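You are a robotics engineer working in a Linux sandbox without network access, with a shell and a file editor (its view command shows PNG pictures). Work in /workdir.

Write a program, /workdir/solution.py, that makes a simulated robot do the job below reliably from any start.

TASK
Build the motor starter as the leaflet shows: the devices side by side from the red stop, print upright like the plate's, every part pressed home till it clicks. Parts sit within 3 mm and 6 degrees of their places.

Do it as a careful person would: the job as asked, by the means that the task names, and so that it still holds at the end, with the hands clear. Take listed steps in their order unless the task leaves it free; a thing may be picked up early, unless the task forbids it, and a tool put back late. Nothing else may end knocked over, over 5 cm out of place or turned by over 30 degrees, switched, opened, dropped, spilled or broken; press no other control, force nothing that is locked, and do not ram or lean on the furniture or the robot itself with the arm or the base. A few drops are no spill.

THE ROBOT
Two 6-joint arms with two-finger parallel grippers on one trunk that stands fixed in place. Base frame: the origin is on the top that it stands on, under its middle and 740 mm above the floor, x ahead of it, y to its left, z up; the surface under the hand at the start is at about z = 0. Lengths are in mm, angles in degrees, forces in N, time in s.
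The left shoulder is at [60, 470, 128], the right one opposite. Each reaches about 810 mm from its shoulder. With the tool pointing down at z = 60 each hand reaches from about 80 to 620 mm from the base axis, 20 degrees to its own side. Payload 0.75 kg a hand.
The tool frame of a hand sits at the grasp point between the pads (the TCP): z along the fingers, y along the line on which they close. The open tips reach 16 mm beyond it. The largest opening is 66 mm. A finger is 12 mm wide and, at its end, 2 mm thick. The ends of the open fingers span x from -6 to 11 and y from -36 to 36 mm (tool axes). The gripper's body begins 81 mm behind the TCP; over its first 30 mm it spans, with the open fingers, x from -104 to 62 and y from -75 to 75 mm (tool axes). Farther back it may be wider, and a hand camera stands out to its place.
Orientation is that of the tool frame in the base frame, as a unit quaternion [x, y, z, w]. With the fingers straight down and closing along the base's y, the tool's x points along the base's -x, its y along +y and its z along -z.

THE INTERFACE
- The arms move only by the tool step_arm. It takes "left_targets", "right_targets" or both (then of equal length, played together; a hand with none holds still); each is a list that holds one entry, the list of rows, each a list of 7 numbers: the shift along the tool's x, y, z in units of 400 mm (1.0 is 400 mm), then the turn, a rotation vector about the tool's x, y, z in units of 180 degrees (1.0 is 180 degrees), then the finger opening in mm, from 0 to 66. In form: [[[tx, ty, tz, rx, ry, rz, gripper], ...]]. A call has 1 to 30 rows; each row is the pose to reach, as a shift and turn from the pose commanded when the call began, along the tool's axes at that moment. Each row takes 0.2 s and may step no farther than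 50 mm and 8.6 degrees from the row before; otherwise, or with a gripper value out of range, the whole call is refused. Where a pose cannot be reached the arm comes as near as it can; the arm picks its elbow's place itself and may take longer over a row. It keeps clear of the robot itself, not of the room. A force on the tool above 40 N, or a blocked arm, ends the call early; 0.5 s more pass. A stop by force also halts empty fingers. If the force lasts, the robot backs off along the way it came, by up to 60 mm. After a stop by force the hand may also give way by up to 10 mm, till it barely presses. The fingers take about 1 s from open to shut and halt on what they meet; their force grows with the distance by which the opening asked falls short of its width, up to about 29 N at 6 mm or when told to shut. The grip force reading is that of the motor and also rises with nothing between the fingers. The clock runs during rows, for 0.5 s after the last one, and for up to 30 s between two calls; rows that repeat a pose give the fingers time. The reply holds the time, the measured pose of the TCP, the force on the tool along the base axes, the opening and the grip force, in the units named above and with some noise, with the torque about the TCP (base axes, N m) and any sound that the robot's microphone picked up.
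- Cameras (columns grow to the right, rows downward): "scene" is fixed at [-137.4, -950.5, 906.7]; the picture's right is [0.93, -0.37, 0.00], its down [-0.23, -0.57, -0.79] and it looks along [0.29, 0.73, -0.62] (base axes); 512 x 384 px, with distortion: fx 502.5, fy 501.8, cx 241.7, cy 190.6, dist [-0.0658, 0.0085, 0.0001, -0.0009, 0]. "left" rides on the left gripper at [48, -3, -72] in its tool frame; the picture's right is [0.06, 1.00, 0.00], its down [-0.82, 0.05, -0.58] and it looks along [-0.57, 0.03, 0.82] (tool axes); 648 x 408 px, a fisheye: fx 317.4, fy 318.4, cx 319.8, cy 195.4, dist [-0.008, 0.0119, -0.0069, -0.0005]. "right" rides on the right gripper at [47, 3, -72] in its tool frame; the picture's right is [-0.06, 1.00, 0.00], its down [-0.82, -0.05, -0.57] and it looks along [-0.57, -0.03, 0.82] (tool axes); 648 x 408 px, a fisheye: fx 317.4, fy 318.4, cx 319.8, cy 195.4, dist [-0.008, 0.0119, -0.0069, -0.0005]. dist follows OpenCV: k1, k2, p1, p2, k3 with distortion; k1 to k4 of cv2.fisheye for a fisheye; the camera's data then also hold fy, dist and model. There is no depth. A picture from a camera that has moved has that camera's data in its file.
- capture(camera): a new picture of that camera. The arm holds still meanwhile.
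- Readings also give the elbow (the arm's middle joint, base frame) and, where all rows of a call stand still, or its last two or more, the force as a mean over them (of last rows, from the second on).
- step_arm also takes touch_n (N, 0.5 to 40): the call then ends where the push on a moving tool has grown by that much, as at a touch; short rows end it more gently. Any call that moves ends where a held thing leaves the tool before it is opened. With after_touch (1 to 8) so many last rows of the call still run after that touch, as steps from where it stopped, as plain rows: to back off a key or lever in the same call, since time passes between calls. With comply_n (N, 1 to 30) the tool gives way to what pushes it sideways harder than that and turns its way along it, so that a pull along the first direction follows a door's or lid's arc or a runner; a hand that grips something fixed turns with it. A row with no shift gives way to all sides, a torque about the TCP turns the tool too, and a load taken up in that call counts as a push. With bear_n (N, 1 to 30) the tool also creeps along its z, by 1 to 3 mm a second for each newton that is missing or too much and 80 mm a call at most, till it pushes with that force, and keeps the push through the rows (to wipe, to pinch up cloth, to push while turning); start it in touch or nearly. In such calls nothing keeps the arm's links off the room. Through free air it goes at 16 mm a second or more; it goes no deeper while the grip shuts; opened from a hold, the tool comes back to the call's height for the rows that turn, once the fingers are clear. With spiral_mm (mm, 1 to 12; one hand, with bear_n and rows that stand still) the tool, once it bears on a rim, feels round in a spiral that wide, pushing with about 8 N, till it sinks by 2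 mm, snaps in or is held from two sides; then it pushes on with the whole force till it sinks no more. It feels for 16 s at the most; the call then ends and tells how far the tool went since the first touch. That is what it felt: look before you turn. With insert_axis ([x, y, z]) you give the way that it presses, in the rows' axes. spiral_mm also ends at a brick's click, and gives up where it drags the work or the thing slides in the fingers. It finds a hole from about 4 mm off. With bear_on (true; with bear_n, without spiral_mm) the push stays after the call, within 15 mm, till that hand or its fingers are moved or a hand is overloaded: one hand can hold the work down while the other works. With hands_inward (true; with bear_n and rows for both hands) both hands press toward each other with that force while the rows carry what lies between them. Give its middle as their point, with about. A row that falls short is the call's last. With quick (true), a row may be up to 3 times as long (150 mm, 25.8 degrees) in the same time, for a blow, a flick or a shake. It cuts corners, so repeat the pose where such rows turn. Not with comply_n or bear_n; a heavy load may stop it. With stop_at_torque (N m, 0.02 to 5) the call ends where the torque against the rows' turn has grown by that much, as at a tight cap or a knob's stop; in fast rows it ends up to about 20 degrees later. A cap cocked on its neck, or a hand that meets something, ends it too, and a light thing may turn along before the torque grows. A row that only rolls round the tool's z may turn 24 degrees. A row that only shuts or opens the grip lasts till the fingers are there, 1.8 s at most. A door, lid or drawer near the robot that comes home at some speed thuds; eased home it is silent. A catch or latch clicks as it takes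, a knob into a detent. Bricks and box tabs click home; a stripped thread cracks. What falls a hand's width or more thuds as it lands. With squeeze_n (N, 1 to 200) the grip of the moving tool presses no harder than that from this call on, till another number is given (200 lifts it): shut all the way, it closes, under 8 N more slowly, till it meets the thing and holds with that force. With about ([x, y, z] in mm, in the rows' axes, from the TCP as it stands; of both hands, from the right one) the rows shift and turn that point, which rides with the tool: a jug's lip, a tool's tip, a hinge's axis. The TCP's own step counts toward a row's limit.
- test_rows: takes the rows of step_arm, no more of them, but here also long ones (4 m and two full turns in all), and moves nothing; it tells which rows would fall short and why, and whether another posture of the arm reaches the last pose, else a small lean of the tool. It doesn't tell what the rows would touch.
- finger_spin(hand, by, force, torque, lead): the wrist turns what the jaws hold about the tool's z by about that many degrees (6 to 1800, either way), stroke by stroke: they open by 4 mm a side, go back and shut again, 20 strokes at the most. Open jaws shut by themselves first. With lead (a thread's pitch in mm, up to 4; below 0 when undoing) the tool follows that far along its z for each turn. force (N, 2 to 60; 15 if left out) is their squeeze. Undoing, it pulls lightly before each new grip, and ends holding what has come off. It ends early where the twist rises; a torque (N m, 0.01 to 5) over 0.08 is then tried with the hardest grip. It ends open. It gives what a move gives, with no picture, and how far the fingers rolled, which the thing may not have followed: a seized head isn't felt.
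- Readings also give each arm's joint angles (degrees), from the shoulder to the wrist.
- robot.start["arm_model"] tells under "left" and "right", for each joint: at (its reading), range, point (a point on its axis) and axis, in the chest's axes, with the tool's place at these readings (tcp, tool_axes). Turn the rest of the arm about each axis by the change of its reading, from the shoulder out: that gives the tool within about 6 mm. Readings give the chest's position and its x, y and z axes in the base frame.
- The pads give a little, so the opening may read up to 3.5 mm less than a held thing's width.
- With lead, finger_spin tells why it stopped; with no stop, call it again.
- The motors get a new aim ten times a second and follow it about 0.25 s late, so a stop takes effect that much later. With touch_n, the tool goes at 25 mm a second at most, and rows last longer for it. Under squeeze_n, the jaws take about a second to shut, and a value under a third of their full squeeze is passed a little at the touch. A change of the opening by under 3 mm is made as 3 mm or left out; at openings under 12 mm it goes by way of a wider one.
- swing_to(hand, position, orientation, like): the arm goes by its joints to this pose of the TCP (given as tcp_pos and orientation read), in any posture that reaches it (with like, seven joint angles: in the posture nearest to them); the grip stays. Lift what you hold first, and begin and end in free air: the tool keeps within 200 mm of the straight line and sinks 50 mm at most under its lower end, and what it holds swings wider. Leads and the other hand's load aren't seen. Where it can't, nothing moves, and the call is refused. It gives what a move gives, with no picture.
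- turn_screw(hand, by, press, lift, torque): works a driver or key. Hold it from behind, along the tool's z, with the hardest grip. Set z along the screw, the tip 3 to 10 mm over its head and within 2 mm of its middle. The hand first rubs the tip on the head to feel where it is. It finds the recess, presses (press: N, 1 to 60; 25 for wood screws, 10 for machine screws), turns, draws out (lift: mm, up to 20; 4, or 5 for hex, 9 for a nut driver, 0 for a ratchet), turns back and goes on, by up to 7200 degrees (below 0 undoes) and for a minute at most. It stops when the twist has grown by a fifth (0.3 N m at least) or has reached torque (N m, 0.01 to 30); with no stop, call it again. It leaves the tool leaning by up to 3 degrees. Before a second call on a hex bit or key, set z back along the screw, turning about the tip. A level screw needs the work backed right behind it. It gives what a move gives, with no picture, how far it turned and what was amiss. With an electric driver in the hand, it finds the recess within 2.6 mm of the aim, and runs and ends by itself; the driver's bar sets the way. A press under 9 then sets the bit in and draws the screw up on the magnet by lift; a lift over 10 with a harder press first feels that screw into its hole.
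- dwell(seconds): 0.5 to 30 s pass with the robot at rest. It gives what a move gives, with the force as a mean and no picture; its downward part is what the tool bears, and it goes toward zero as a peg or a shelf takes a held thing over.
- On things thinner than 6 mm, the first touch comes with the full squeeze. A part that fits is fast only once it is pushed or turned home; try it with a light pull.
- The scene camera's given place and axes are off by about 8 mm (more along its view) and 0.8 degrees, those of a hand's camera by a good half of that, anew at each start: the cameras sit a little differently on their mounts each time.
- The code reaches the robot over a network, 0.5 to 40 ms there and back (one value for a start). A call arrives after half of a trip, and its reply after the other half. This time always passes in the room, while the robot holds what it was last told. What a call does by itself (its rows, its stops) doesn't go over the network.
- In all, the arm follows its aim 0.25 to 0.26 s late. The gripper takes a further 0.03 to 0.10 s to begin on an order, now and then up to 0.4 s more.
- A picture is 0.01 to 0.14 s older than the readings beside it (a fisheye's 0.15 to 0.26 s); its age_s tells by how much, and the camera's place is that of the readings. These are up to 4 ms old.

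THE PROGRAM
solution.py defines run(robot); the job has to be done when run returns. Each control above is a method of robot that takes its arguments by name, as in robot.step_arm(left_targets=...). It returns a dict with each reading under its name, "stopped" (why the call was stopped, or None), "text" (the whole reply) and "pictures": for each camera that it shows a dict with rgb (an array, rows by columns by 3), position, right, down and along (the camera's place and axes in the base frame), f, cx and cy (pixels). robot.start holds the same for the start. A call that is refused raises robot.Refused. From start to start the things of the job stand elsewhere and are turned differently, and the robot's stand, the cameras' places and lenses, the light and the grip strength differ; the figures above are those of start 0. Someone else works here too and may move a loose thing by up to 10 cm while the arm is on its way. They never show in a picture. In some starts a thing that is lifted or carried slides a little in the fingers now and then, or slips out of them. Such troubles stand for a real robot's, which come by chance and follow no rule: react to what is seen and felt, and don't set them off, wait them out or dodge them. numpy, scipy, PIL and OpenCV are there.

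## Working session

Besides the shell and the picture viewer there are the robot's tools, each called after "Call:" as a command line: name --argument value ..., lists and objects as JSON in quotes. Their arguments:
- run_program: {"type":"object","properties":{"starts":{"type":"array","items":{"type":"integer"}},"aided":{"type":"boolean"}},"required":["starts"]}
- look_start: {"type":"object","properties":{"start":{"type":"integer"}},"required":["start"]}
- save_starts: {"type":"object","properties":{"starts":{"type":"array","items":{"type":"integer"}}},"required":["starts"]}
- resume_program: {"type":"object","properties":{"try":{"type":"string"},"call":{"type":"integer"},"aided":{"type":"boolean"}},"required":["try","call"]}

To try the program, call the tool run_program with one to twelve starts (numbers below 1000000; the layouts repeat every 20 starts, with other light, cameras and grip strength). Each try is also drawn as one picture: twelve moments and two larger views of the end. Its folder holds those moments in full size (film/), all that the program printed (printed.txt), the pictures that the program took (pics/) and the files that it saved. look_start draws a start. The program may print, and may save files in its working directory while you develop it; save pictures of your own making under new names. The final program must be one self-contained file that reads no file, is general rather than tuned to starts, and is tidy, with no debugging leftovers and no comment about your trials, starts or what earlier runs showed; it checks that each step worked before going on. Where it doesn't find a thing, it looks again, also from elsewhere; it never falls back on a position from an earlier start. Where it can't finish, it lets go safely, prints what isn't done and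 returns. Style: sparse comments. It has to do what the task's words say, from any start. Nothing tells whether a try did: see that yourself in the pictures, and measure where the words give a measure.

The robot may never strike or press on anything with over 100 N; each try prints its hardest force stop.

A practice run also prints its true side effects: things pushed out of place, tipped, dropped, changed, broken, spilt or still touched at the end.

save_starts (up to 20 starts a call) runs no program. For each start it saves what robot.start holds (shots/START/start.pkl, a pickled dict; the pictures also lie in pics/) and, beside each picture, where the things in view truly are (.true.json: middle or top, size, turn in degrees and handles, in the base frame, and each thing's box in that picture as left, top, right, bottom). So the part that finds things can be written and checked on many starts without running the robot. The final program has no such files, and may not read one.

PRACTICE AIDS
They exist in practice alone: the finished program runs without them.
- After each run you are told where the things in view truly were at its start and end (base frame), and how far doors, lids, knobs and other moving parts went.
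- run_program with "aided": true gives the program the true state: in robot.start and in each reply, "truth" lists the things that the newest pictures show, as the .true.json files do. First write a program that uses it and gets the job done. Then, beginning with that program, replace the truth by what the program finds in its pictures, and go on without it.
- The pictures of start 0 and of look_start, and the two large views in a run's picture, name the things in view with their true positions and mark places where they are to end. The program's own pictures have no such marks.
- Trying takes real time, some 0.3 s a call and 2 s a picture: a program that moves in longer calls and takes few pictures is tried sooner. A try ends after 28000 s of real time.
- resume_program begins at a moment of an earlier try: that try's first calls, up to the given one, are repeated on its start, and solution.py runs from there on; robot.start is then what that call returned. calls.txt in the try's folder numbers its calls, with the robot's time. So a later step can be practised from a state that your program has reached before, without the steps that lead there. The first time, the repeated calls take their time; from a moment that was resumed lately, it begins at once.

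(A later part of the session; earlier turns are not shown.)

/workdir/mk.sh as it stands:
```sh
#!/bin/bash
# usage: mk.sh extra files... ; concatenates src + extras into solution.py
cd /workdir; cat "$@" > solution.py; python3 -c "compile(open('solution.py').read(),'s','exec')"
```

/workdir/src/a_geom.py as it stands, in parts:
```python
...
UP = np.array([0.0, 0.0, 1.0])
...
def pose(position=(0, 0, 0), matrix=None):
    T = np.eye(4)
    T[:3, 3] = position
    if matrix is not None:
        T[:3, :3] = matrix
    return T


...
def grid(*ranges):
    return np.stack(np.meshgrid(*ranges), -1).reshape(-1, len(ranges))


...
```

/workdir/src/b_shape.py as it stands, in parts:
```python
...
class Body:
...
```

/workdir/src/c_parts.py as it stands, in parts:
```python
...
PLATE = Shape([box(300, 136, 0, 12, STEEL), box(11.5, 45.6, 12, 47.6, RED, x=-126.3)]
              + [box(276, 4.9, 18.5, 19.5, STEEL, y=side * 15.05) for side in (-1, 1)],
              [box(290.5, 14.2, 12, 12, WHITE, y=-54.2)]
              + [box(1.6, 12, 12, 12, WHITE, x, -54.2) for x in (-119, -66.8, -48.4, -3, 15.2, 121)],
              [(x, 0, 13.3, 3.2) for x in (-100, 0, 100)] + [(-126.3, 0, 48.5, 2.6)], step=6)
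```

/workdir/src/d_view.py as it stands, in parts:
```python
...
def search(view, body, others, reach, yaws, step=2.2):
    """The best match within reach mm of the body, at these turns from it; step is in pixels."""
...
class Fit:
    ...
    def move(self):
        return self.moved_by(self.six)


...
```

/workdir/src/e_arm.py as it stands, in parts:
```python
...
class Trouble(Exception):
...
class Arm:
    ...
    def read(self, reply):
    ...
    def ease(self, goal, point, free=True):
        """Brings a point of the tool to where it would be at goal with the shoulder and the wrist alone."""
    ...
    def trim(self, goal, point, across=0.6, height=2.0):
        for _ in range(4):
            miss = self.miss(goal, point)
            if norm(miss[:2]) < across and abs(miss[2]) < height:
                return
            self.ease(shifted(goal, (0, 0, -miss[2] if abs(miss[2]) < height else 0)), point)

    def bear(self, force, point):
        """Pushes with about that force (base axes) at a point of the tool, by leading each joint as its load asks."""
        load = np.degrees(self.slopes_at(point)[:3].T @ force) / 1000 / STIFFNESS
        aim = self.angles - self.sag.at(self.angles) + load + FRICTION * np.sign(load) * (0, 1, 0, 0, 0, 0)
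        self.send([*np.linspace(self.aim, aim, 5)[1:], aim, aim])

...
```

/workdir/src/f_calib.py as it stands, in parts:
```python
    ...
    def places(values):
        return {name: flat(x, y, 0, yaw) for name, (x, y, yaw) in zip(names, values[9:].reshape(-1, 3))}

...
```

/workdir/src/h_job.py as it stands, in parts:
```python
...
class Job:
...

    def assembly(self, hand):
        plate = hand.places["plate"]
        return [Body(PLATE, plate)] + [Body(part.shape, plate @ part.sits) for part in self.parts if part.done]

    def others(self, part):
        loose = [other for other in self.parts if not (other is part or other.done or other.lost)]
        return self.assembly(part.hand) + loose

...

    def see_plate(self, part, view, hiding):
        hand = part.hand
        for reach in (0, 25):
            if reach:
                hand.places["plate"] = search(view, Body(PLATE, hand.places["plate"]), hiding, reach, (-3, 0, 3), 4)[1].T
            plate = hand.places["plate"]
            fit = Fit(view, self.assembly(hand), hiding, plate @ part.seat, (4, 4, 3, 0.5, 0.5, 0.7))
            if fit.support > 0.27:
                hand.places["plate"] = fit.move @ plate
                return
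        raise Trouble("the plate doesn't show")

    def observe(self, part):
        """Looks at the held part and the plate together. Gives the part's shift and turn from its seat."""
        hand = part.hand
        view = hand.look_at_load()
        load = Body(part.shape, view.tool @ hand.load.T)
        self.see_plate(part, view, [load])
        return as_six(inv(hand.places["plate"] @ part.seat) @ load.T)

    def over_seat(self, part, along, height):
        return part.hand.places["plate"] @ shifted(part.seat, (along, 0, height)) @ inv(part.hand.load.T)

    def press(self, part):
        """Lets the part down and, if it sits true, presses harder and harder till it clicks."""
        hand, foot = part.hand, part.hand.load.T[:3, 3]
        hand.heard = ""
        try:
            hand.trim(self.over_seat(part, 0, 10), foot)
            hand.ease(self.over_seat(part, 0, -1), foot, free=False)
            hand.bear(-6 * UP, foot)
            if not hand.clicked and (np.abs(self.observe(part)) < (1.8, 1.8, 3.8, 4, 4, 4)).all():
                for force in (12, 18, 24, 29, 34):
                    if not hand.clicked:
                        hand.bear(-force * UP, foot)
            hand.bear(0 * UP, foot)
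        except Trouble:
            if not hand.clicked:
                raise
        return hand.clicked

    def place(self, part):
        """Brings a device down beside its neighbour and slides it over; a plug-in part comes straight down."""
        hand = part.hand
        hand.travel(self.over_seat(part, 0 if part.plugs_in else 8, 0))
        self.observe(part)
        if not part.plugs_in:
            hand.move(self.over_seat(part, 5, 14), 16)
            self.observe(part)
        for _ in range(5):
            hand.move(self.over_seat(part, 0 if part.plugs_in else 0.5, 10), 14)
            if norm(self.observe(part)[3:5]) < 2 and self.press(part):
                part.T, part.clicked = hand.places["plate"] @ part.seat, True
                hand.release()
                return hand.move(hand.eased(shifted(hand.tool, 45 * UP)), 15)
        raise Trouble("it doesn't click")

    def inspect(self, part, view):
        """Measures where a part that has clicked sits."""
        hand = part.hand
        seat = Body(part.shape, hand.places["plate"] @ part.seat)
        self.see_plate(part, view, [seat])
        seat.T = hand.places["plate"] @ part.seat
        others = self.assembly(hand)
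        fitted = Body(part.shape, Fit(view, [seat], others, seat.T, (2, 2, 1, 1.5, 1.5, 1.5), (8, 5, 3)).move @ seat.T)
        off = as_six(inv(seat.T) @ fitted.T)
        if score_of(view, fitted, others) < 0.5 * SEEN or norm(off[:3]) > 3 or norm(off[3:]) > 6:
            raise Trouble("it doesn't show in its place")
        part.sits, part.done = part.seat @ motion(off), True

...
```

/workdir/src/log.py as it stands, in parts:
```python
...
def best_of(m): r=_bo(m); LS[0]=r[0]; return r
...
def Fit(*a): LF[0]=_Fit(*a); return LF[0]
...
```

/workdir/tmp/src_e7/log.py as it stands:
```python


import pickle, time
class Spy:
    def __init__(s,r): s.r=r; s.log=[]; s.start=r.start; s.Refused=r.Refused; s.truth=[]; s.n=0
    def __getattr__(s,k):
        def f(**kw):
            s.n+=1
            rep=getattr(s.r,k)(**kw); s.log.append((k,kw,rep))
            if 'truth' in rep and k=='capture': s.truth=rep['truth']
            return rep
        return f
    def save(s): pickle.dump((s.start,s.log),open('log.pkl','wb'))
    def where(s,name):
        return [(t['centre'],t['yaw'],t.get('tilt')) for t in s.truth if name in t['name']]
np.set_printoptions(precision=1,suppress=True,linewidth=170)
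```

```bash
cd /workdir; ls runs; ls runs/011_start3 | head -20; head -c 9000 runs/011_start3/trace.txt; cat tmp/src_e7/* 2>/dev/null | wc -l; cat e7.py | head -220
```

```text
002_start0
003_start3
004_start18
004_start8
005_start0
005_start1
005_start18
005_start3
005_start5
005_start8
006_start0
006_start1
006_start18
006_start3
006_start5
006_start8
007_start0
007_start18
008_start0
009_start0
010_start0
010_start1
010_start2
010_start3
011_start3
011_start8
calls.txt
film
film.png
log.pkl
pics
printed.txt
solution.py
trace.txt
13 right [ 0.   0.2 -0.7  0.7 -1.6  3.1  0.   0.   2.1] 5 [275.2 -19.9]
14  seen grey terminal 0.79 [ 216.3 -347.5   32.6] [  0.    0.  -89.9] ([208.0, -347.0, 31.0], -91.0, 0)
14  seen grey terminal 0.77 [ 215.6 -293.2   31.5] [ -0.    0.  -95.4] ([210.0, -296.0, 31.0], -97.0, 0)
14  seen grey terminal 0.76 [ 218.2 -239.3   32.4] [  0.    0.  -88.4] ([213.0, -244.0, 31.0], -90.0, 0)
14  seen blue terminal 0.69 [ 214.1 -402.1   31.3] [ -0.    0.  -93.8] ([205.0, -401.0, 31.0], -95.0, 0)
14  seen earth terminal 0.62 [ 304.  -241.6   32.4] [  0.    0.  -86.7] ([298.0, -248.0, 31.0], -88.0, 0)
14  seen end stop 0.85 [ 301.2 -299.    27.8] [ -0.    0.  -89.3] ([295.0, -303.0, 27.0], -90.0, 0)
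14  seen fuse carrier 0.99 [ 301.  -361.4   19.7] [ -0.  -0. -88.] ([292.0, -363.0, 19.0], -89.0, 0)
14  seen relay 0.77 [ 385.4 -276.3   26.3] [  0.   -0.  -87.9] ([379.0, -282.0, 25.0], -89.0, 0)
14  seen marker 0.67 [ 385.2 -364.1   19.6] [ -0.   0. -88.] ([375.0, -367.0, 19.0], -89.0, 0)
25 left [ 0.   0.1 -0.7 -2.8  0.4 -0.5  0.   0.  -1.4] 5 [279.3 -19.1]
25  seen circuit breaker 0.82 [248.  340.6  47.6] [ -0.   -0.  -82.9] ([243.0, 337.0, 44.0], -83.0, 0)
25  seen fuse holder 0.57 [252.7 268.3  43. ] [  0.    0.  -89.4] ([248.0, 262.0, 43.0], -90.0, 0)
25  seen contactor 0.58 [258.  197.4  43.7] [ -0.    0.  -83.6] ([253.0, 191.0, 42.0], -84.0, 0)
25  seen timer 0.79 [376.4 361.9  41. ] [  0.    0.  -87.9] ([372.0, 357.0, 42.0], -88.0, 0)
25  seen relay socket 0.56 [383.6 299.7  26.4] [ -0.   -0.  -80.9] None
25  seen auxiliary block 0.74 [386.3 220.7  21.1] [ -0.  -0. -82.] None
26 TAKE circuit breaker std
28  seen circuit breaker 0.75 [246.7 341.8  47. ] [  0.    0.  -82.8] ([243.0, 337.0, 44.0], -83.0, 0)
30  seen circuit breaker 0.67 [247.  342.1  45.8] [  0.    0.  -82.5] ([243.0, 337.0, 44.0], -83.0, 0)
35   obs [ 7.6 -0.1 87.6 -0.1  0.2 -0. ] held [-0.1 -0.1 -1.6 -0.  -0.  -0.1] 0.54 plate [-0.3 -1.4  0.   0.   0.   0. ] 0.75 ([270.0, 61.0, 136.0], -90.0, 0)
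37   obs [ 3.2 -0.6 14.1  0.1  0.2  0.1] held [-0.1 -0.1 -1.5 -0.1 -0.   0. ] 0.55 plate [ 0.3  0.8  0.1 -0.1 -0.2 -0.1] 0.70 ([270.0, 65.0, 62.0], -90.0, 0)
39   obs [ 2.3  1.6 10.6  0.3 -0.1 -0.1] held [-0.1  0.1 -1.6  0.1 -0.  -0. ] 0.55 plate [-0.1 -0.1  0.1  0.1  0.   0. ] 0.64 ([271.0, 67.0, 59.0], -90.0, 1)
42    bear 6.0 [277.9  73.3  15.7] [ 0.  -0.5  6.2]
43   obs [ 0.6  0.2  2.1 -0.3  1.9 -0.2] held [-1.3 -0.1 -1.6 -0.   1.3 -0. ] 0.54 plate [-0.6 -0.1 -0.2 -0.1  0.1  0.2] 0.67 ([270.0, 67.0, 50.0], -90.0, 2)
44    bear 12.0 [277.9  73.3  15.5] [-1.5  3.  11.3]
45    >> snap None
45    bear 18.0 [277.5  74.6  14.5] [-1.1  2.1 19.3]
46    bear -0.0 [277.4  74.8  14.7] [ 0.4 -1.8 -0.5]
49  DONE circuit breaker [ 0.3  0.   1.6  0.1  0.2 -0.1] 0.60 nominal y 68.5 ([270.0, 69.0, 49.0], -90.0, 0) t 117.3
50 TAKE fuse holder std
52  seen fuse holder 0.59 [252.5 267.2  43.9] [  0.    0.  -89.7] ([248.0, 262.0, 43.0], -90.0, 0)
54  seen fuse holder 0.62 [252.5 267.7  43.5] [  0.    0.  -89.7] ([248.0, 262.0, 43.0], -90.0, 0)
60   obs [10.4 -0.4 88.8  0.1 -0.3  0.3] held [-0.7  0.  -1.   0.1  0.1  0.1] 0.58 plate [-0.8 -0.2 -0.6  0.   0.  -0.1] 0.71 ([270.0, 23.0, 135.0], -90.0, 0)
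62   obs [ 4.2  0.6  9.1  0.  -2.1 -0.1] held [ 0.5 -0.  -6.5  0.1 -1.5  0.2] 0.52 plate [0.2 0.4 0.7 0.  0.5 0. ] 0.60 ([271.0, 30.0, 57.0], -90.0, 2)
64   obs [-1.2  0.7 10.5 -0.  -0.4  0.2] held [ 0.4 -0.1 -6.6  0.  -1.5  0.2] 0.54 plate [ 0.3  0.   0.2 -0.   0.3 -0. ] 0.60 ([271.0, 33.0, 58.0], -90.0, 0)
67    bear 6.0 [278.4  37.8  19.4] [-3.1  5.4  6. ]
68   obs [-0.7  0.6  5.5 -0.2  1.3 -0. ] held [-1.   0.  -6.5  0.1  0.   0.2] 0.54 plate [ 0.3  0.  -0.1 -0.  -0.   0.1] 0.60 ([271.0, 32.0, 53.0], -90.0, 2)
69    bear -0.0 [278.4  37.7  20.2] [-2.3  4.1 -1.3]
71   obs [-0.7  0.8  7.3 -0.3  0.3  0. ] held [-1.  -0.  -6.5  0.1  0.   0.2] 0.53 plate [-0.1  0.   0.1  0.   0.2 -0. ] 0.59 ([271.0, 32.0, 55.0], -90.0, 1)
77    bear 6.0 [278.   37.5  18.6] [-1.5  4.3  6. ]
78   obs [-0.5 -0.2  4.8 -0.7  2.2 -0.2] held [-2.6 -0.1 -6.4 -0.   1.8 -0. ] 0.51 plate [-0.1 -0.  -0.1 -0.1 -0.2  0. ] 0.59 ([270.0, 31.0, 52.0], -90.0, 3)
79    bear -0.0 [277.9  37.4  19. ] [-1.9  4.1 -2.4]
81   obs [ 0.3  0.5  9.2 -0.2 -0.1 -0.1] held [-2.7 -0.1 -6.4  0.   1.8 -0. ] 0.51 plate [ 0.3  0.4  0.2  0.1 -0.1  0. ] 0.59 ([271.0, 32.0, 57.0], -90.0, 1)
83    bear 6.0 [278.4  37.9  17. ] [ 0.7 -0.9  6. ]
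84   obs [-0.6  0.3  3.  -0.2  1.8 -0. ] held [-4.   0.1 -6.3  0.3  3.3  0. ] 0.53 plate [-0.4  0.  -0.1 -0.  -0.1  0. ] 0.58 ([270.0, 32.0, 51.0], -90.0, 2)
85    bear 12.0 [278.4  37.9  16.8] [ 0.8 -0.5 11.5]
86    >> snap None
86    bear 18.0 [278.1  37.8  14.2] [ 0.8 -1.2 15.1]
87    bear -0.0 [278.   37.7  14.4] [ 1.7 -2.3  0.8]
90  DONE fuse holder [ 0.   0.2  0.9 -0.2  2.   0. ] 0.45 nominal y 33.0 ([270.0, 32.0, 48.0], -90.0, 2) t 179.6
91 TAKE contactor std
93  seen contactor 0.54 [258.2 196.5  44. ] [  0.    0.  -83.6] ([253.0, 191.0, 42.0], -84.0, 0)
95  seen contactor 0.49 [258.5 196.9  43.6] [ -0.    0.  -83.6] ([253.0, 191.0, 42.0], -84.0, 0)
101   obs [ 6.7 -2.2 92.3  0.1 -0.   0.1] held [ 0.3 -0.2 -1.6 -0.1  0.1  0.2] 0.46 plate [ 1.3  1.1  0.1  0.1  0.  -0.1] 0.72 ([268.0, -6.0, 139.0], -90.0, 0)
103   obs [ 5.8 -1.7 15.1 -0.2  0.3 -0.4] held [ 0.3 -0.2 -1.5 -0.2  0.2  0.2] 0.46 plate [ 1.1  0.7  0.6  0.2 -0.6  0.2] 0.55 ([269.0, -5.0, 62.0], -90.0, 0)
105   obs [ 1.5  0.5  5.9  0.1  0.4 -0.1] held [ 0.3 -0.2 -1.4 -0.1  0.2  0.2] 0.46 plate [ 0.2 -0.   0.4 -0.  -0.3  0. ] 0.49 ([271.0, -1.0, 53.0], -90.0, 0)
110    bear 6.0 [278.6   6.5  16.3] [-1.9  3.8  0.9]
111   obs [ 1.3 -0.1  1.9 -0.4  2.2  0.1] held [-0.5 -0.2 -1.3 -0.2  1.2  0.2] 0.48 plate [-2.1 -0.3 -0.2  0.2 -0.1 -0.1] 0.45 ([270.0, 0.0, 49.0], -90.0, 1)
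112    bear 12.0 [278.7   6.5  15.6] [-1.4  2.4  9.8]
113    bear 18.0 [278.7   6.5  15.2] [-0.2 -0.5 15.3]
114    >> snap None
114    bear 24.0 [278.1   7.7  14.4] [ 0.2 -0.  22.1]
115    bear -0.0 [278.1   7.6  14.6] [-1.   2.  -6.9]
118  DONE contactor [ 0.6 -0.2  0.4 -0.1  1.2 -0.1] 0.51 nominal y 1.0 ([270.0, 1.0, 47.0], -90.0, 0) t 223.7
119 TAKE timer std
121  seen timer 0.74 [375.4 364.7  41.5] [  0.   -0.  -87.8] ([372.0, 357.0, 42.0], -88.0, 0)
123  seen timer 0.78 [375.6 364.4  41.8] [  0.    0.  -87.4] ([372.0, 357.0, 42.0], -88.0, 0)
130   obs [15.3  1.9 88.   1.9 -4.3 -0.5] held [-1.4 -0.  -1.   0.   0.5 -0.4] 0.66 plate [-1.1 -0.1 -1.4 -0.   0.5 -0. ] 0.54 ([271.0, -41.0, 134.0], -91.0, 5)
132   obs [ 4.6 -0.8 12.   0.2 -1.2  0.4] held [-0.8 -0.1 -3.9 -0.  -0.4  0. ] 0.65 plate [ 1.9  1.3 -0.  -0.1 -0.1  0.1] 0.45 ([270.0, -35.0, 58.0], -90.0, 2)
134   obs [ 1.4  1.9 11.7  0.3 -0.4  0.2] held [-0.8 -0.1 -3.9 -0.  -0.4 -0. ] 0.66 plate [-1.1 -0.9  0.5 -0.   0.3 -0. ] 0.45 ([272.0, -31.0, 58.0], -90.0, 1)
140    bear 6.0 [278.8 -24.8  20. ] [-1.7  2.9  5.4]
141   obs [ 1.3 -0.2  5.8 -0.2 -0.1 -0.1] held [-0.7 -0.1 -3.8 -0.  -0.5 -0. ] 0.65 plate [-0.3 -0.  -0.2  0.1 -0.  -0. ] 0.45 ([270.0, -31.0, 52.0], -90.0, 0)
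142    bear -0.0 [278.8 -24.8  20.2] [ 1.4 -2.7  0.1]
144   obs [ 1.4  0.1  7.1  0.1 -0.1 -0.1] held [-0.6 -0.1 -3.8 -0.  -0.5 -0. ] 0.66 plate [-0.2 -0.6  1.2 -0.1  0.1 -0. ] 0.46 ([270.0, -31.0, 54.0], -90.0, 0)
150    bear 6.0 [279.2 -24.4  19.9] [-3.4  6.   1.4]
151   obs [ 1.5  0.1  5.8  0.5  0.3 -0.1] held [-0.5 -0.1 -3.8 -0.1 -0.7 -0. ] 0.65 plate [-0.2  0.6 -1.3  0.  -0.   0.1] 0.46 ([270.0, -31.0, 52.0], -90.0, 0)
152    bear -0.0 [279.1 -24.5  20.1] [ 3.5 -9.5  2.1]
154   obs [ 0.8 -0.3  9.3  0.2  0.2 -0.1] held [-0.5 -0.1 -3.9 -0.  -0.7 -0. ] 0.66 plate [ 0.5  0.  -1.   0.  -0.   0. ] 0.45 ([270.0, -31.0, 54.0], -90.0, 0)
157    bear 6.0 [279.  -24.5  20. ] [-2.2  4.1  0.2]
158   obs [ 1.4 -0.1  5.9  0.3 -0.  -0.1] held [-0.2 -0.1 -3.8 -0.  -1.  -0. ] 0.66 plate [-0.2  0.   1.1  0.  -0.  -0. ] 0.47 ([270.0, -31.0, 52.0], -90.0, 0)
159    bear -0.0 [278.8 -24.5  21.1] [ 3.5 -9.3  1.8]
161   obs [ 0.7 -0.6 10.7  0.1 -0.2 -0.2] held [-0.2 -0.1 -3.9 -0.  -1.1 -0. ] 0.65 plate [ 0.4  0.3 -0.2 -0.   0.1  0.1] 0.45 ([270.0, -31.0, 57.0], -90.0, 0)
167    bear 6.0 [280.4 -24.6  20.2] [ 1.8 -5.1  7.9]
168   obs [ 1.5  1.4  6.3  0.4  0.2 -0. ] held [-0.1 -0.1 -3.8 -0.  -1.1 -0.1] 0.65 plate [-0.6 -0.4  0.1  0.1 -0.  -0.1] 0.44 ([271.0, -31.0, 52.0], -90.0, 0)
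169    bear -0.0 [280.3 -24.4  21.1] [-0.6  0.3 -2. ]
171   obs [ 0.8  0.6  8.4  0.2  0.  -0.1] held [-0.  -0.1 -3.9  0.  -1.2 -0. ] 0.67 plate [ 0.3 -0.2 -0.  -0.1 -0.   0. ] 0.45 ([271.0, -30.0, 55.0], -90.0, 0)
176    bear 6.0 [278.7 -24.2  20.3] [ 1.2 -4.3  4.1]
177   obs [ 1.5 -0.3  6.3  0.  -0.2 -0. ] held [ 0.2 -0.1 -3.9 -0.  -1.4 -0. ] 0.65 plate [-0.6  0.1  0.1  0.   0.1 -0. ] 0.44 ([270.0, -31.0, 52.0], -90.0, 0)
178    bear -0.0 [278.4 -23.9  20.5] [ 3.  -8.1 -1.2]
178 PRINT timer: it doesn't click
181   obs [10.6  5.5 92.9  2.5 -6.   0.6] held [ 0.5  0.  -3.9  0.1 -1.8  0. ] 0.67 plate [ 2.3 -0.5 -0.5  0.1  0.  -0.1] 0.59 ([274.0, -39.0, 138.0], -90.0, 6)
183   obs [ 3.8  0.1 17.4  0.2  0.3  0.1] hel769

GR={'circuit breaker':(-3,44.5,44.8),'fuse holder':(0,44.5,45),'contactor':(-3,45,45),'timer':(0,44.5,44.8),'relay socket':(1,16,57.7),
 'grey terminal':(0,33,37.7),'blue terminal':(0,33,37.7),'earth terminal':(0,33,37.7),'end stop':(0,18,45.9),
 'fuse carrier':(-2.5,8.5,29.5),'auxiliary block':(-3,9,35.9),'relay':(-3,17,27.9),'marker':(-2.5,9,27.7)}
SEQ=[('circuit breaker',-93.5,14),('fuse holder',-58,14),('contactor',-26,14),('timer',6,14),('relay socket',29.5,14),('grey terminal',50,14),('grey terminal',62.5,14),('grey terminal',75,14),('blue terminal',87.5,14),('earth terminal',100,14),('end stop',113.5,14),
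 ('fuse carrier',-58,78),('auxiliary block',-26,78),('relay',29.5,46),('marker',113.5,46)]
ORD={'left':['circuit breaker','contactor','fuse holder','timer','relay socket','auxiliary block'],'right':['earth terminal','end stop','grey terminal','grey terminal','grey terminal','blue terminal','relay','fuse carrier','marker']}
def level(T): return flat(*T[:3,3],yaw_of(T))
def job(robot):
    L=Hand(robot,'left'); R=Hand(robot,'right'); R.park(); L.park(); K={}
    for H in (L,R):
        views=H.survey(); print(H.errors,H.places['plate'][:2,3])
        places=[H.places['board']@flat(x,y,8,0) for x,y in grid(np.arange(-100,101,50),np.arange(-125,126,50))]
        known=K[H.side]=[]
        for n in ORD[H.side]:
            sc,T=max((scan(v,SHAPES[n],places,known,(-12,-4,4,12)) for v in views),key=lambda e:e[0]); known.append(Body(SHAPES[n],T,n))
    seated=[]; H=None
    for n,sx,sz in SEQ:
        gx,tip,w=GR[n]; N=L if n in ORD['left'] else R
        if H and H is not N: H.park()
        H=N; known=K[H.side]
        b=[k for k in known if k.name==n][0]; known.remove(b); grip=pose((gx,0,tip+TIP),DOWN)
        H.opening=min(66,w+16); tips=np.array([3,0,10.])
        for attempt in range(3):
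            H.move(shifted(level(b.T)@grip,(0,0,100)))
            for up in (40,2):
                v=H.look(); sc,T=settle(v,b.shape,level(b.T),known,12,(-4,0,4)); print(n,'seen',round(sc,2),T[:3,3],robot.n)
                if sc<.3: break
                b.T=T; H.move(shifted(level(b.T)@grip,(0,0,up)),step=20)
            else: break
            print('MOVED?',[(t['name'],t['centre'],t['yaw'],t['tilt']) for t in robot.truth])
            H.opening=66; H.move(H.aimed(b.T[:3,3],45,15,300,24)); v=H.look()
            sc,T=scan(v,b.shape,[shifted(level(b.T),(x,y,0)) for x,y in grid(*[np.arange(-100,101,50)]*2)],known,np.arange(-40,41,8))
            print('rescan',round(sc,2),T[:3,3] if sc else None,robot.where(n.split()[-1]))
            if sc<.3: return
            b.T=T; H.opening=min(66,w+16)
        G=level(b.T)@grip; m0=H.miss(G,tips); H.trim(G,tips,1.2,1.5); print(' at grip',m0,H.miss(G,tips),H.stopped)
        if norm(H.miss(G,tips))>5: print('UNREACHED'); H.move(shifted(H.tool,(0,0,90))); known.append(b); continue
        H.set_opening(0); held=inv(H.tool)@b.T; H.sag.carry({'circuit breaker':2.2,'contactor':3,'timer':.8,'fuse holder':.6}.get(n,.2))
        H.move(shifted(G,(0,0,90)),step=20); print(' gap',H.gap,H.heard); H.heard=''
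        def in_hand(v,held):
            f=Fit(v,[Body(b.shape,v.tool@held)],[],v.tool,(4,1.5,4,1,4,2),(12,6,3)); held=inv(v.tool)@f.move@v.tool@held
            print('  held',as_six(grip@held),round(f.support,2),end=' '); return held
        def dropped():
            if H.gap<w-5 or H.stopped:
                print('DROPPED',H.stopped,H.gap,H.heard,H.tool[:3,3],robot.n); H.opening=66; H.move(shifted(H.tool,(0,0,40))); H.look(); return True
        if dropped(): return
        held=pose(held[:3,3]*(1,0,1),DOWN); held=in_hand(H.look(),held); print()
        seat=flat(sx,0,sz,0); P=H.places['plate']
        for up,dx in (((85 if H is L else 45,8),(14,5),(10,.5)) if sz<20 else ((108-sz,0),(11,0))):
            G=P@shifted(seat,(dx,0,up))@inv(held); G=H.eased(G) if up>20 else G; H.move(G,step=28 if up>20 else 14)
            if dropped(): return
            m=H.miss(G,held[:3,3])
            v=H.look(); held=in_hand(v,held)
            f=Fit(v,[Body(PLATE,P)]+[Body(s.shape,P@s.T) for s in seated],[Body(b.shape,v.tool@held)],P@seat,(4,4,3,.5,.5,.7),(10,5,3)); P=f.move@P
            print('miss',m,'plate',f.six,round(f.support,2),'on',as_six(inv(P@seat)@v.tool@held),[x for x in robot.where('') if abs(x[0][1]+25+sx)<12 and abs(x[0][0]-270)<20 and x[0][2]>sz+20][-1:])
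        foot=held[:3,3]; G=P@seat@inv(held)
        def tell(t): print('  ',t,as_six(inv(P@seat)@H.tool@held),H.force,H.heard,H.stopped)
        H.trim(shifted(G,(0,0,10)),foot); tell('trim')
        H.ease(shifted(G,(0,0,-1)),foot,free=False); tell('down')
        for F in (6,12,18,24,30):
            if H.heard: break
            H.bear((0,0,-F),foot); tell(F)
        H.bear((0,0,0),foot); ok=H.heard; H.heard=''; H.sag.carry(0)
        H.set_opening(min(66,w+12)); H.move(shifted(H.tool,(0,0,50)),step=15); v=H.look()
        print('AFTER',n,ok,F,-25-sx,[x for x in robot.where('') if abs(x[0][1]+25+sx)<6 and abs(x[0][0]-270)<20],H.heard)
        seated.append(Body(b.shape,seat))
        H.move(H.eased(shifted(H.tool,(0,0,max(0,135-H.tool[2,3])))))
    H.park()
def run(robot):
    S=Spy(robot)
    try: job(S)
    finally: S.save(); print('\n'*40)
```

```bash
cd /workdir; python3 - <<'E'
import re
p='src/h_job.py'; s=open(p).read()
a=s.index("    def see_plate("); b=s.index("    def observe(")
s=s[:a]+'''    def see_plate(self, part, view, hiding):
        """Fits the plate with what is on it; from many starts, if it shows badly where it was."""
        hand = part.hand

        def fitted(T):
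            fit = Fit(view, self.assembly(T), hiding, T @ part.seat, (4, 4, 3, 0.5, 0.5, 0.7))
            return fit.support, fit.move @ T

        plate = hand.places["plate"]
        support, best = fitted(plate)
        if support < 0.42:
            starts = [plate @ pose(shift) for shift in grid(np.arange(-28, 29, 7), (-7, 0, 7), 0)]
            starts.append(search(view, Body(PLATE, plate), hiding, 100, np.arange(-24, 25, 3), 5)[1].T)
            other = best_of(fitted(fitted(T)[1]) for T in starts)
            support, best = other if other[0] > 1.1 * support else (support, best)
        if support < 0.3:
            raise Trouble("the plate doesn't show")
        hand.places["plate"] = best

'''+s[b:]
s=s.replace('''    def assembly(self, hand):
        plate = hand.places["plate"]
''','''    def assembly(self, plate):
''').replace("return self.assembly(part.hand) + loose",'return self.assembly(part.hand.places["plate"]) + loose').replace("others = self.assembly(hand)",'others = self.assembly(hand.places["plate"])')
s=s.replace('''        hand.heard = ""
        try:
            hand.trim(self.over_seat(part, 0, 10), foot)
            hand.ease(self.over_seat(part, 0, -1), foot, free=False)
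            hand.bear(-6 * UP, foot)
            if not hand.clicked and (np.abs(self.observe(part)) < (1.8, 1.8, 3.8, 4, 4, 4)).all():
''','''        hand.heard = ""
        along, entry = (0, 1) if part.plugs_in else (0.4 + 0.4 * hand.outward, 3.5)
        try:
            hand.trim(self.over_seat(part, along, 10), foot)
            hand.ease(self.over_seat(part, along, entry), foot, free=False)
            hand.bear(-6 * UP, foot)
            if not hand.clicked and (np.abs(self.observe(part)) < (2.4, 1.8, 7.5, 4, 4, 4)).all():
''')
s=s.replace("hand.move(self.over_seat(part, 0 if part.plugs_in else 0.5, 10), 14)","hand.move(self.over_seat(part, 0 if part.plugs_in else 1.5, 10), 14)")
s=s.replace("for _ in range(5):\n            hand.move(self.over_seat","for _ in range(3):\n            hand.move(self.over_seat")
open(p,'w').write(s)
E
./mk.sh src/[a-h]_*.py src/log.py
```

```text
(no output)
```

Call:
run_program --starts '[3,8,4,6]' --aided true

```text
start 3: the program ran to its end; ended at 1228 s after 665 calls; force stops 0; side effects: none; picture: runs/012_start3/film.png
truly, at the start (base frame, mm): circuit breaker middle [243.0, 337.0, 44.0], turned -83.0 degrees; fuse holder middle [248.0, 262.0, 43.0], turned -90.0 degrees; rail contactor middle [253.0, 191.0, 42.0], turned -84.0 degrees; blue timer middle [372.0, 357.0, 42.0], turned -88.0 degrees; relay socket middle [376.0, 295.0, 27.0], turned -81.0 degrees; grey terminal middle [213.0, -244.0, 31.0], turned -90.0 degrees; grey terminal middle [210.0, -296.0, 31.0], turned -97.0 degrees; grey terminal middle [208.0, -347.0, 31.0], turned -91.0 degrees; blue terminal middle [205.0, -401.0, 31.0], turned -95.0 degrees; earth terminal middle [298.0, -248.0, 31.0], turned -88.0 degrees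; end stop middle [295.0, -303.0, 27.0], turned -90.0 degrees; fuse carrier middle [292.0, -363.0, 19.0], turned -89.0 degrees; auxiliary block middle [382.0, 213.0, 20.0], turned -82.0 degrees; orange relay middle [379.0, -282.0, 25.0], turned -89.0 degrees; yellow marker middle [375.0, -367.0, 19.0], turned -89.0 degrees; mounting plate middle [270.0, -25.0, 24.0], turned -90.0 degrees
truly, at the end (base frame, mm): circuit breaker middle [270.0, 71.0, 49.0], turned -90.0 degrees; fuse holder middle [270.0, 35.0, 48.0], turned -90.0 degrees; rail contactor middle [270.0, 3.0, 47.0], turned -90.0 degrees; blue timer middle [270.0, -28.0, 47.0], turned -90.0 degrees; relay socket middle [270.0, -52.0, 32.0], turned -90.0 degrees; grey terminal middle [270.0, -85.0, 36.0], turned -90.0 degrees; grey terminal middle [270.0, -98.0, 36.0], turned -90.0 degrees; grey terminal middle [270.0, -73.0, 36.0], turned -90.0 degrees; blue terminal middle [270.0, -110.0, 36.0], turned -90.0 degrees; earth terminal middle [270.0, -123.0, 36.0], turned -90.0 degrees; end stop middle [270.0, -136.0, 32.0], turned -90.0 degrees; fuse carrier middle [270.0, 35.0, 89.0], turned -90.0 degrees; auxiliary block middle [270.0, 3.0, 90.0], turned -90.0 degrees; orange relay middle [270.0, -52.0, 63.0], turned -91.0 degrees; yellow marker middle [270.0, -136.0, 57.0], turned -90.0 degrees; terminal kit board middle [289.0, -328.0, 4.0], turned -93.0 degrees
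172 relay socket: it doesn't click
207 relay socket: it doesn't click
243 relay socket: it doesn't click
279 relay socket: it doesn't click
665 Every part has clicked home and was seen in its place.
calls 665 t 1227.8 cpu 142

start 8: the program ran to its end; ended at 548 s after 306 calls; force stops 0; side effects: none; picture: runs/012_start8/film.png
truly, at the start (base frame, mm): circuit breaker middle [225.0, 350.0, 44.0], turned -84.0 degrees; fuse holder middle [229.0, 275.0, 43.0], turned -91.0 degrees; rail contactor middle [233.0, 204.0, 42.0], turned -85.0 degrees; blue timer middle [354.0, 369.0, 42.0], turned -89.0 degrees; relay socket middle [358.0, 307.0, 27.0], turned -82.0 degrees; grey terminal middle [218.0, -256.0, 31.0], turned -96.0 degrees; grey terminal middle [210.0, -308.0, 31.0], turned -103.0 degrees; grey terminal middle [201.0, -359.0, 31.0], turned -97.0 degrees; blue terminal middle [193.0, -412.0, 31.0], turned -101.0 degrees; earth terminal middle [302.0, -270.0, 31.0], turned -94.0 degrees; end stop middle [293.0, -324.0, 27.0], turned -96.0 degrees; fuse carrier middle [284.0, -384.0, 19.0], turned -95.0 degrees; auxiliary block middle [362.0, 225.0, 20.0], turned -83.0 degrees; orange relay middle [379.0, -313.0, 25.0], turned -95.0 degrees; yellow marker middle [366.0, -397.0, 19.0], turned -95.0 degrees; mounting plate middle [270.0, -25.0, 24.0], turned -90.0 degrees
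truly, at the end (base frame, mm): circuit breaker middle [270.0, 69.0, 49.0], turned -90.0 degrees; fuse holder middle [270.0, 33.0, 48.0], turned -90.0 degrees; rail contactor middle [270.0, 1.0, 47.0], turned -90.0 degrees; blue timer middle [270.0, -31.0, 47.0], turned -90.0 degrees; relay socket middle [270.0, -54.0, 32.0], turned -90.0 degrees; grey terminal middle [270.0, -87.0, 36.0], turned -90.0 degrees; grey terminal middle [270.0, -75.0, 36.0], turned -90.0 degrees; grey terminal middle [270.0, -100.0, 36.0], turned -90.0 degrees; blue terminal middle [193.0, -412.0, 31.0], turned -101.0 degrees; earth terminal middle [302.0, -270.0, 31.0], turned -94.0 degrees; end stop middle [293.0, -324.0, 27.0], turned -96.0 degrees; fuse carrier middle [284.0, -384.0, 19.0], turned -95.0 degrees; auxiliary block middle [362.0, 225.0, 20.0], turned -83.0 degrees; orange relay middle [379.0, -313.0, 25.0], turned -95.0 degrees; yellow marker middle [366.0, -397.0, 19.0], turned -95.0 degrees; switchgear kit board middle [297.0, 284.0, 4.0], turned -87.0 degrees
249 blue terminal: no grip is in reach
259 blue terminal: no grip is in reach
268 blue terminal: no grip is in reach
277 blue terminal: no grip is in reach
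286 blue terminal: no grip is in reach
295 blue terminal: no grip is in reach
304 blue terminal: no grip is in reach
304 Stopping: the blue terminal can't be fitted
306 Not done: blue terminal, earth terminal, end stop, fuse carrier, auxiliary block, relay, marker
calls 306 t 547.9 cpu 88

start 4: the program ran to its end; ended at 803 s after 451 calls; force stops 0; side effects: none; picture: runs/012_start4/film.png
truly, at the start (base frame, mm): circuit breaker middle [218.0, 341.0, 44.0], turned -83.0 degrees; fuse holder middle [223.0, 266.0, 43.0], turned -90.0 degrees; rail contactor middle [228.0, 195.0, 42.0], turned -84.0 degrees; blue timer middle [347.0, 361.0, 42.0], turned -88.0 degrees; relay socket middle [351.0, 300.0, 27.0], turned -81.0 degrees; grey terminal middle [224.0, -253.0, 31.0], turned -83.0 degrees; grey terminal middle [228.0, -305.0, 31.0], turned -90.0 degrees; grey terminal middle [232.0, -357.0, 31.0], turned -84.0 degrees; blue terminal middle [236.0, -410.0, 31.0], turned -88.0 degrees; earth terminal middle [309.0, -247.0, 31.0], turned -81.0 degrees; end stop middle [313.0, -302.0, 27.0], turned -83.0 degrees; fuse carrier middle [318.0, -361.0, 19.0], turned -82.0 degrees; auxiliary block middle [357.0, 218.0, 20.0], turned -82.0 degrees; orange relay middle [394.0, -271.0, 25.0], turned -82.0 degrees; yellow marker middle [400.0, -355.0, 19.0], turned -82.0 degrees; mounting plate middle [270.0, -25.0, 24.0], turned -90.0 degrees
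truly, at the end (base frame, mm): circuit breaker middle [270.0, 69.0, 49.0], turned -90.0 degrees; fuse holder middle [270.0, 33.0, 48.0], turned -90.0 degrees; rail contactor middle [270.0, 1.0, 47.0], turned -90.0 degrees; blue timer middle [270.0, -31.0, 47.0], turned -90.0 degrees; relay socket middle [270.0, -54.0, 32.0], turned -90.0 degrees; grey terminal middle [270.0, -100.0, 36.0], turned -90.0 degrees; grey terminal middle [270.0, -87.0, 36.0], turned -91.0 degrees; grey terminal middle [270.0, -75.0, 36.0], turned -91.0 degrees; blue terminal middle [270.0, -112.0, 36.0], turned -90.0 degrees; earth terminal middle [270.0, -125.0, 36.0], turned -90.0 degrees; end stop middle [270.0, -138.0, 32.0], turned -90.0 degrees; fuse carrier middle [270.0, 33.0, 89.0], turned -91.0 degrees; auxiliary block middle [270.0, 1.0, 90.0], turned -90.0 degrees; orange relay middle [270.0, -54.0, 63.0], turned -89.0 degrees; yellow marker middle [270.0, -138.0, 57.0], turned -91.0 degrees; terminal kit board middle [310.0, -327.0, 4.0], turned -86.0 degrees
451 Every part has clicked home and was seen in its place.
calls 451 t 803.3 cpu 48

start 6: the program ran to its end; ended at 780 s after 436 calls; force stops 0; side effects: none; picture: runs/012_start6/film.png
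truly, at the start (base frame, mm): circuit breaker middle [250.0, 349.0, 44.0], turned -90.0 degrees; fuse holder middle [246.0, 274.0, 43.0], turned -97.0 degrees; rail contactor middle [243.0, 204.0, 42.0], turned -91.0 degrees; blue timer middle [381.0, 355.0, 42.0], turned -95.0 degrees; relay socket middle [378.0, 293.0, 27.0], turned -88.0 degrees; grey terminal middle [230.0, -253.0, 31.0], turned -83.0 degrees; grey terminal middle [233.0, -305.0, 31.0], turned -90.0 degrees; grey terminal middle [237.0, -357.0, 31.0], turned -84.0 degrees; blue terminal middle [240.0, -410.0, 31.0], turned -88.0 degrees; earth terminal middle [314.0, -247.0, 31.0], turned -81.0 degrees; end stop middle [318.0, -302.0, 27.0], turned -83.0 degrees; fuse carrier middle [322.0, -362.0, 19.0], turned -82.0 degrees; auxiliary block middle [373.0, 211.0, 20.0], turned -89.0 degrees; orange relay middle [399.0, -271.0, 25.0], turned -82.0 degrees; yellow marker middle [405.0, -356.0, 19.0], turned -82.0 degrees; mounting plate middle [270.0, -25.0, 24.0], turned -90.0 degrees
truly, at the end (base frame, mm): circuit breaker middle [270.0, 69.0, 49.0], turned -90.0 degrees; fuse holder middle [270.0, 33.0, 48.0], turned -90.0 degrees; rail contactor middle [270.0, 1.0, 47.0], turned -90.0 degrees; blue timer middle [270.0, -32.0, 47.0], turned -90.0 degrees; relay socket middle [270.0, -55.0, 32.0], turned -90.0 degrees; grey terminal middle [270.0, -75.0, 36.0], turned -90.0 degrees; grey terminal middle [270.0, -87.0, 36.0], turned -90.0 degrees; grey terminal middle [270.0, -100.0, 36.0], turned -90.0 degrees; blue terminal middle [270.0, -112.0, 36.0], turned -90.0 degrees; earth terminal middle [270.0, -125.0, 36.0], turned -90.0 degrees; end stop middle [270.0, -138.0, 32.0],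 turned -90.0 degrees; fuse carrier middle [270.0, 33.0, 89.0], turned -90.0 degrees; auxiliary block middle [270.0, 1.0, 90.0], turned -90.0 degrees; yellow marker middle [270.0, -138.0, 57.0], turned -91.0 degrees; terminal kit board middle [315.0, -327.0, 4.0], turned -86.0 degrees; switchgear kit board middle [315.0, 276.0, 4.0], turned -93.0 degrees
436 Every part has clicked home and was seen in its place.
calls 436 t 779.9 cpu 57
```

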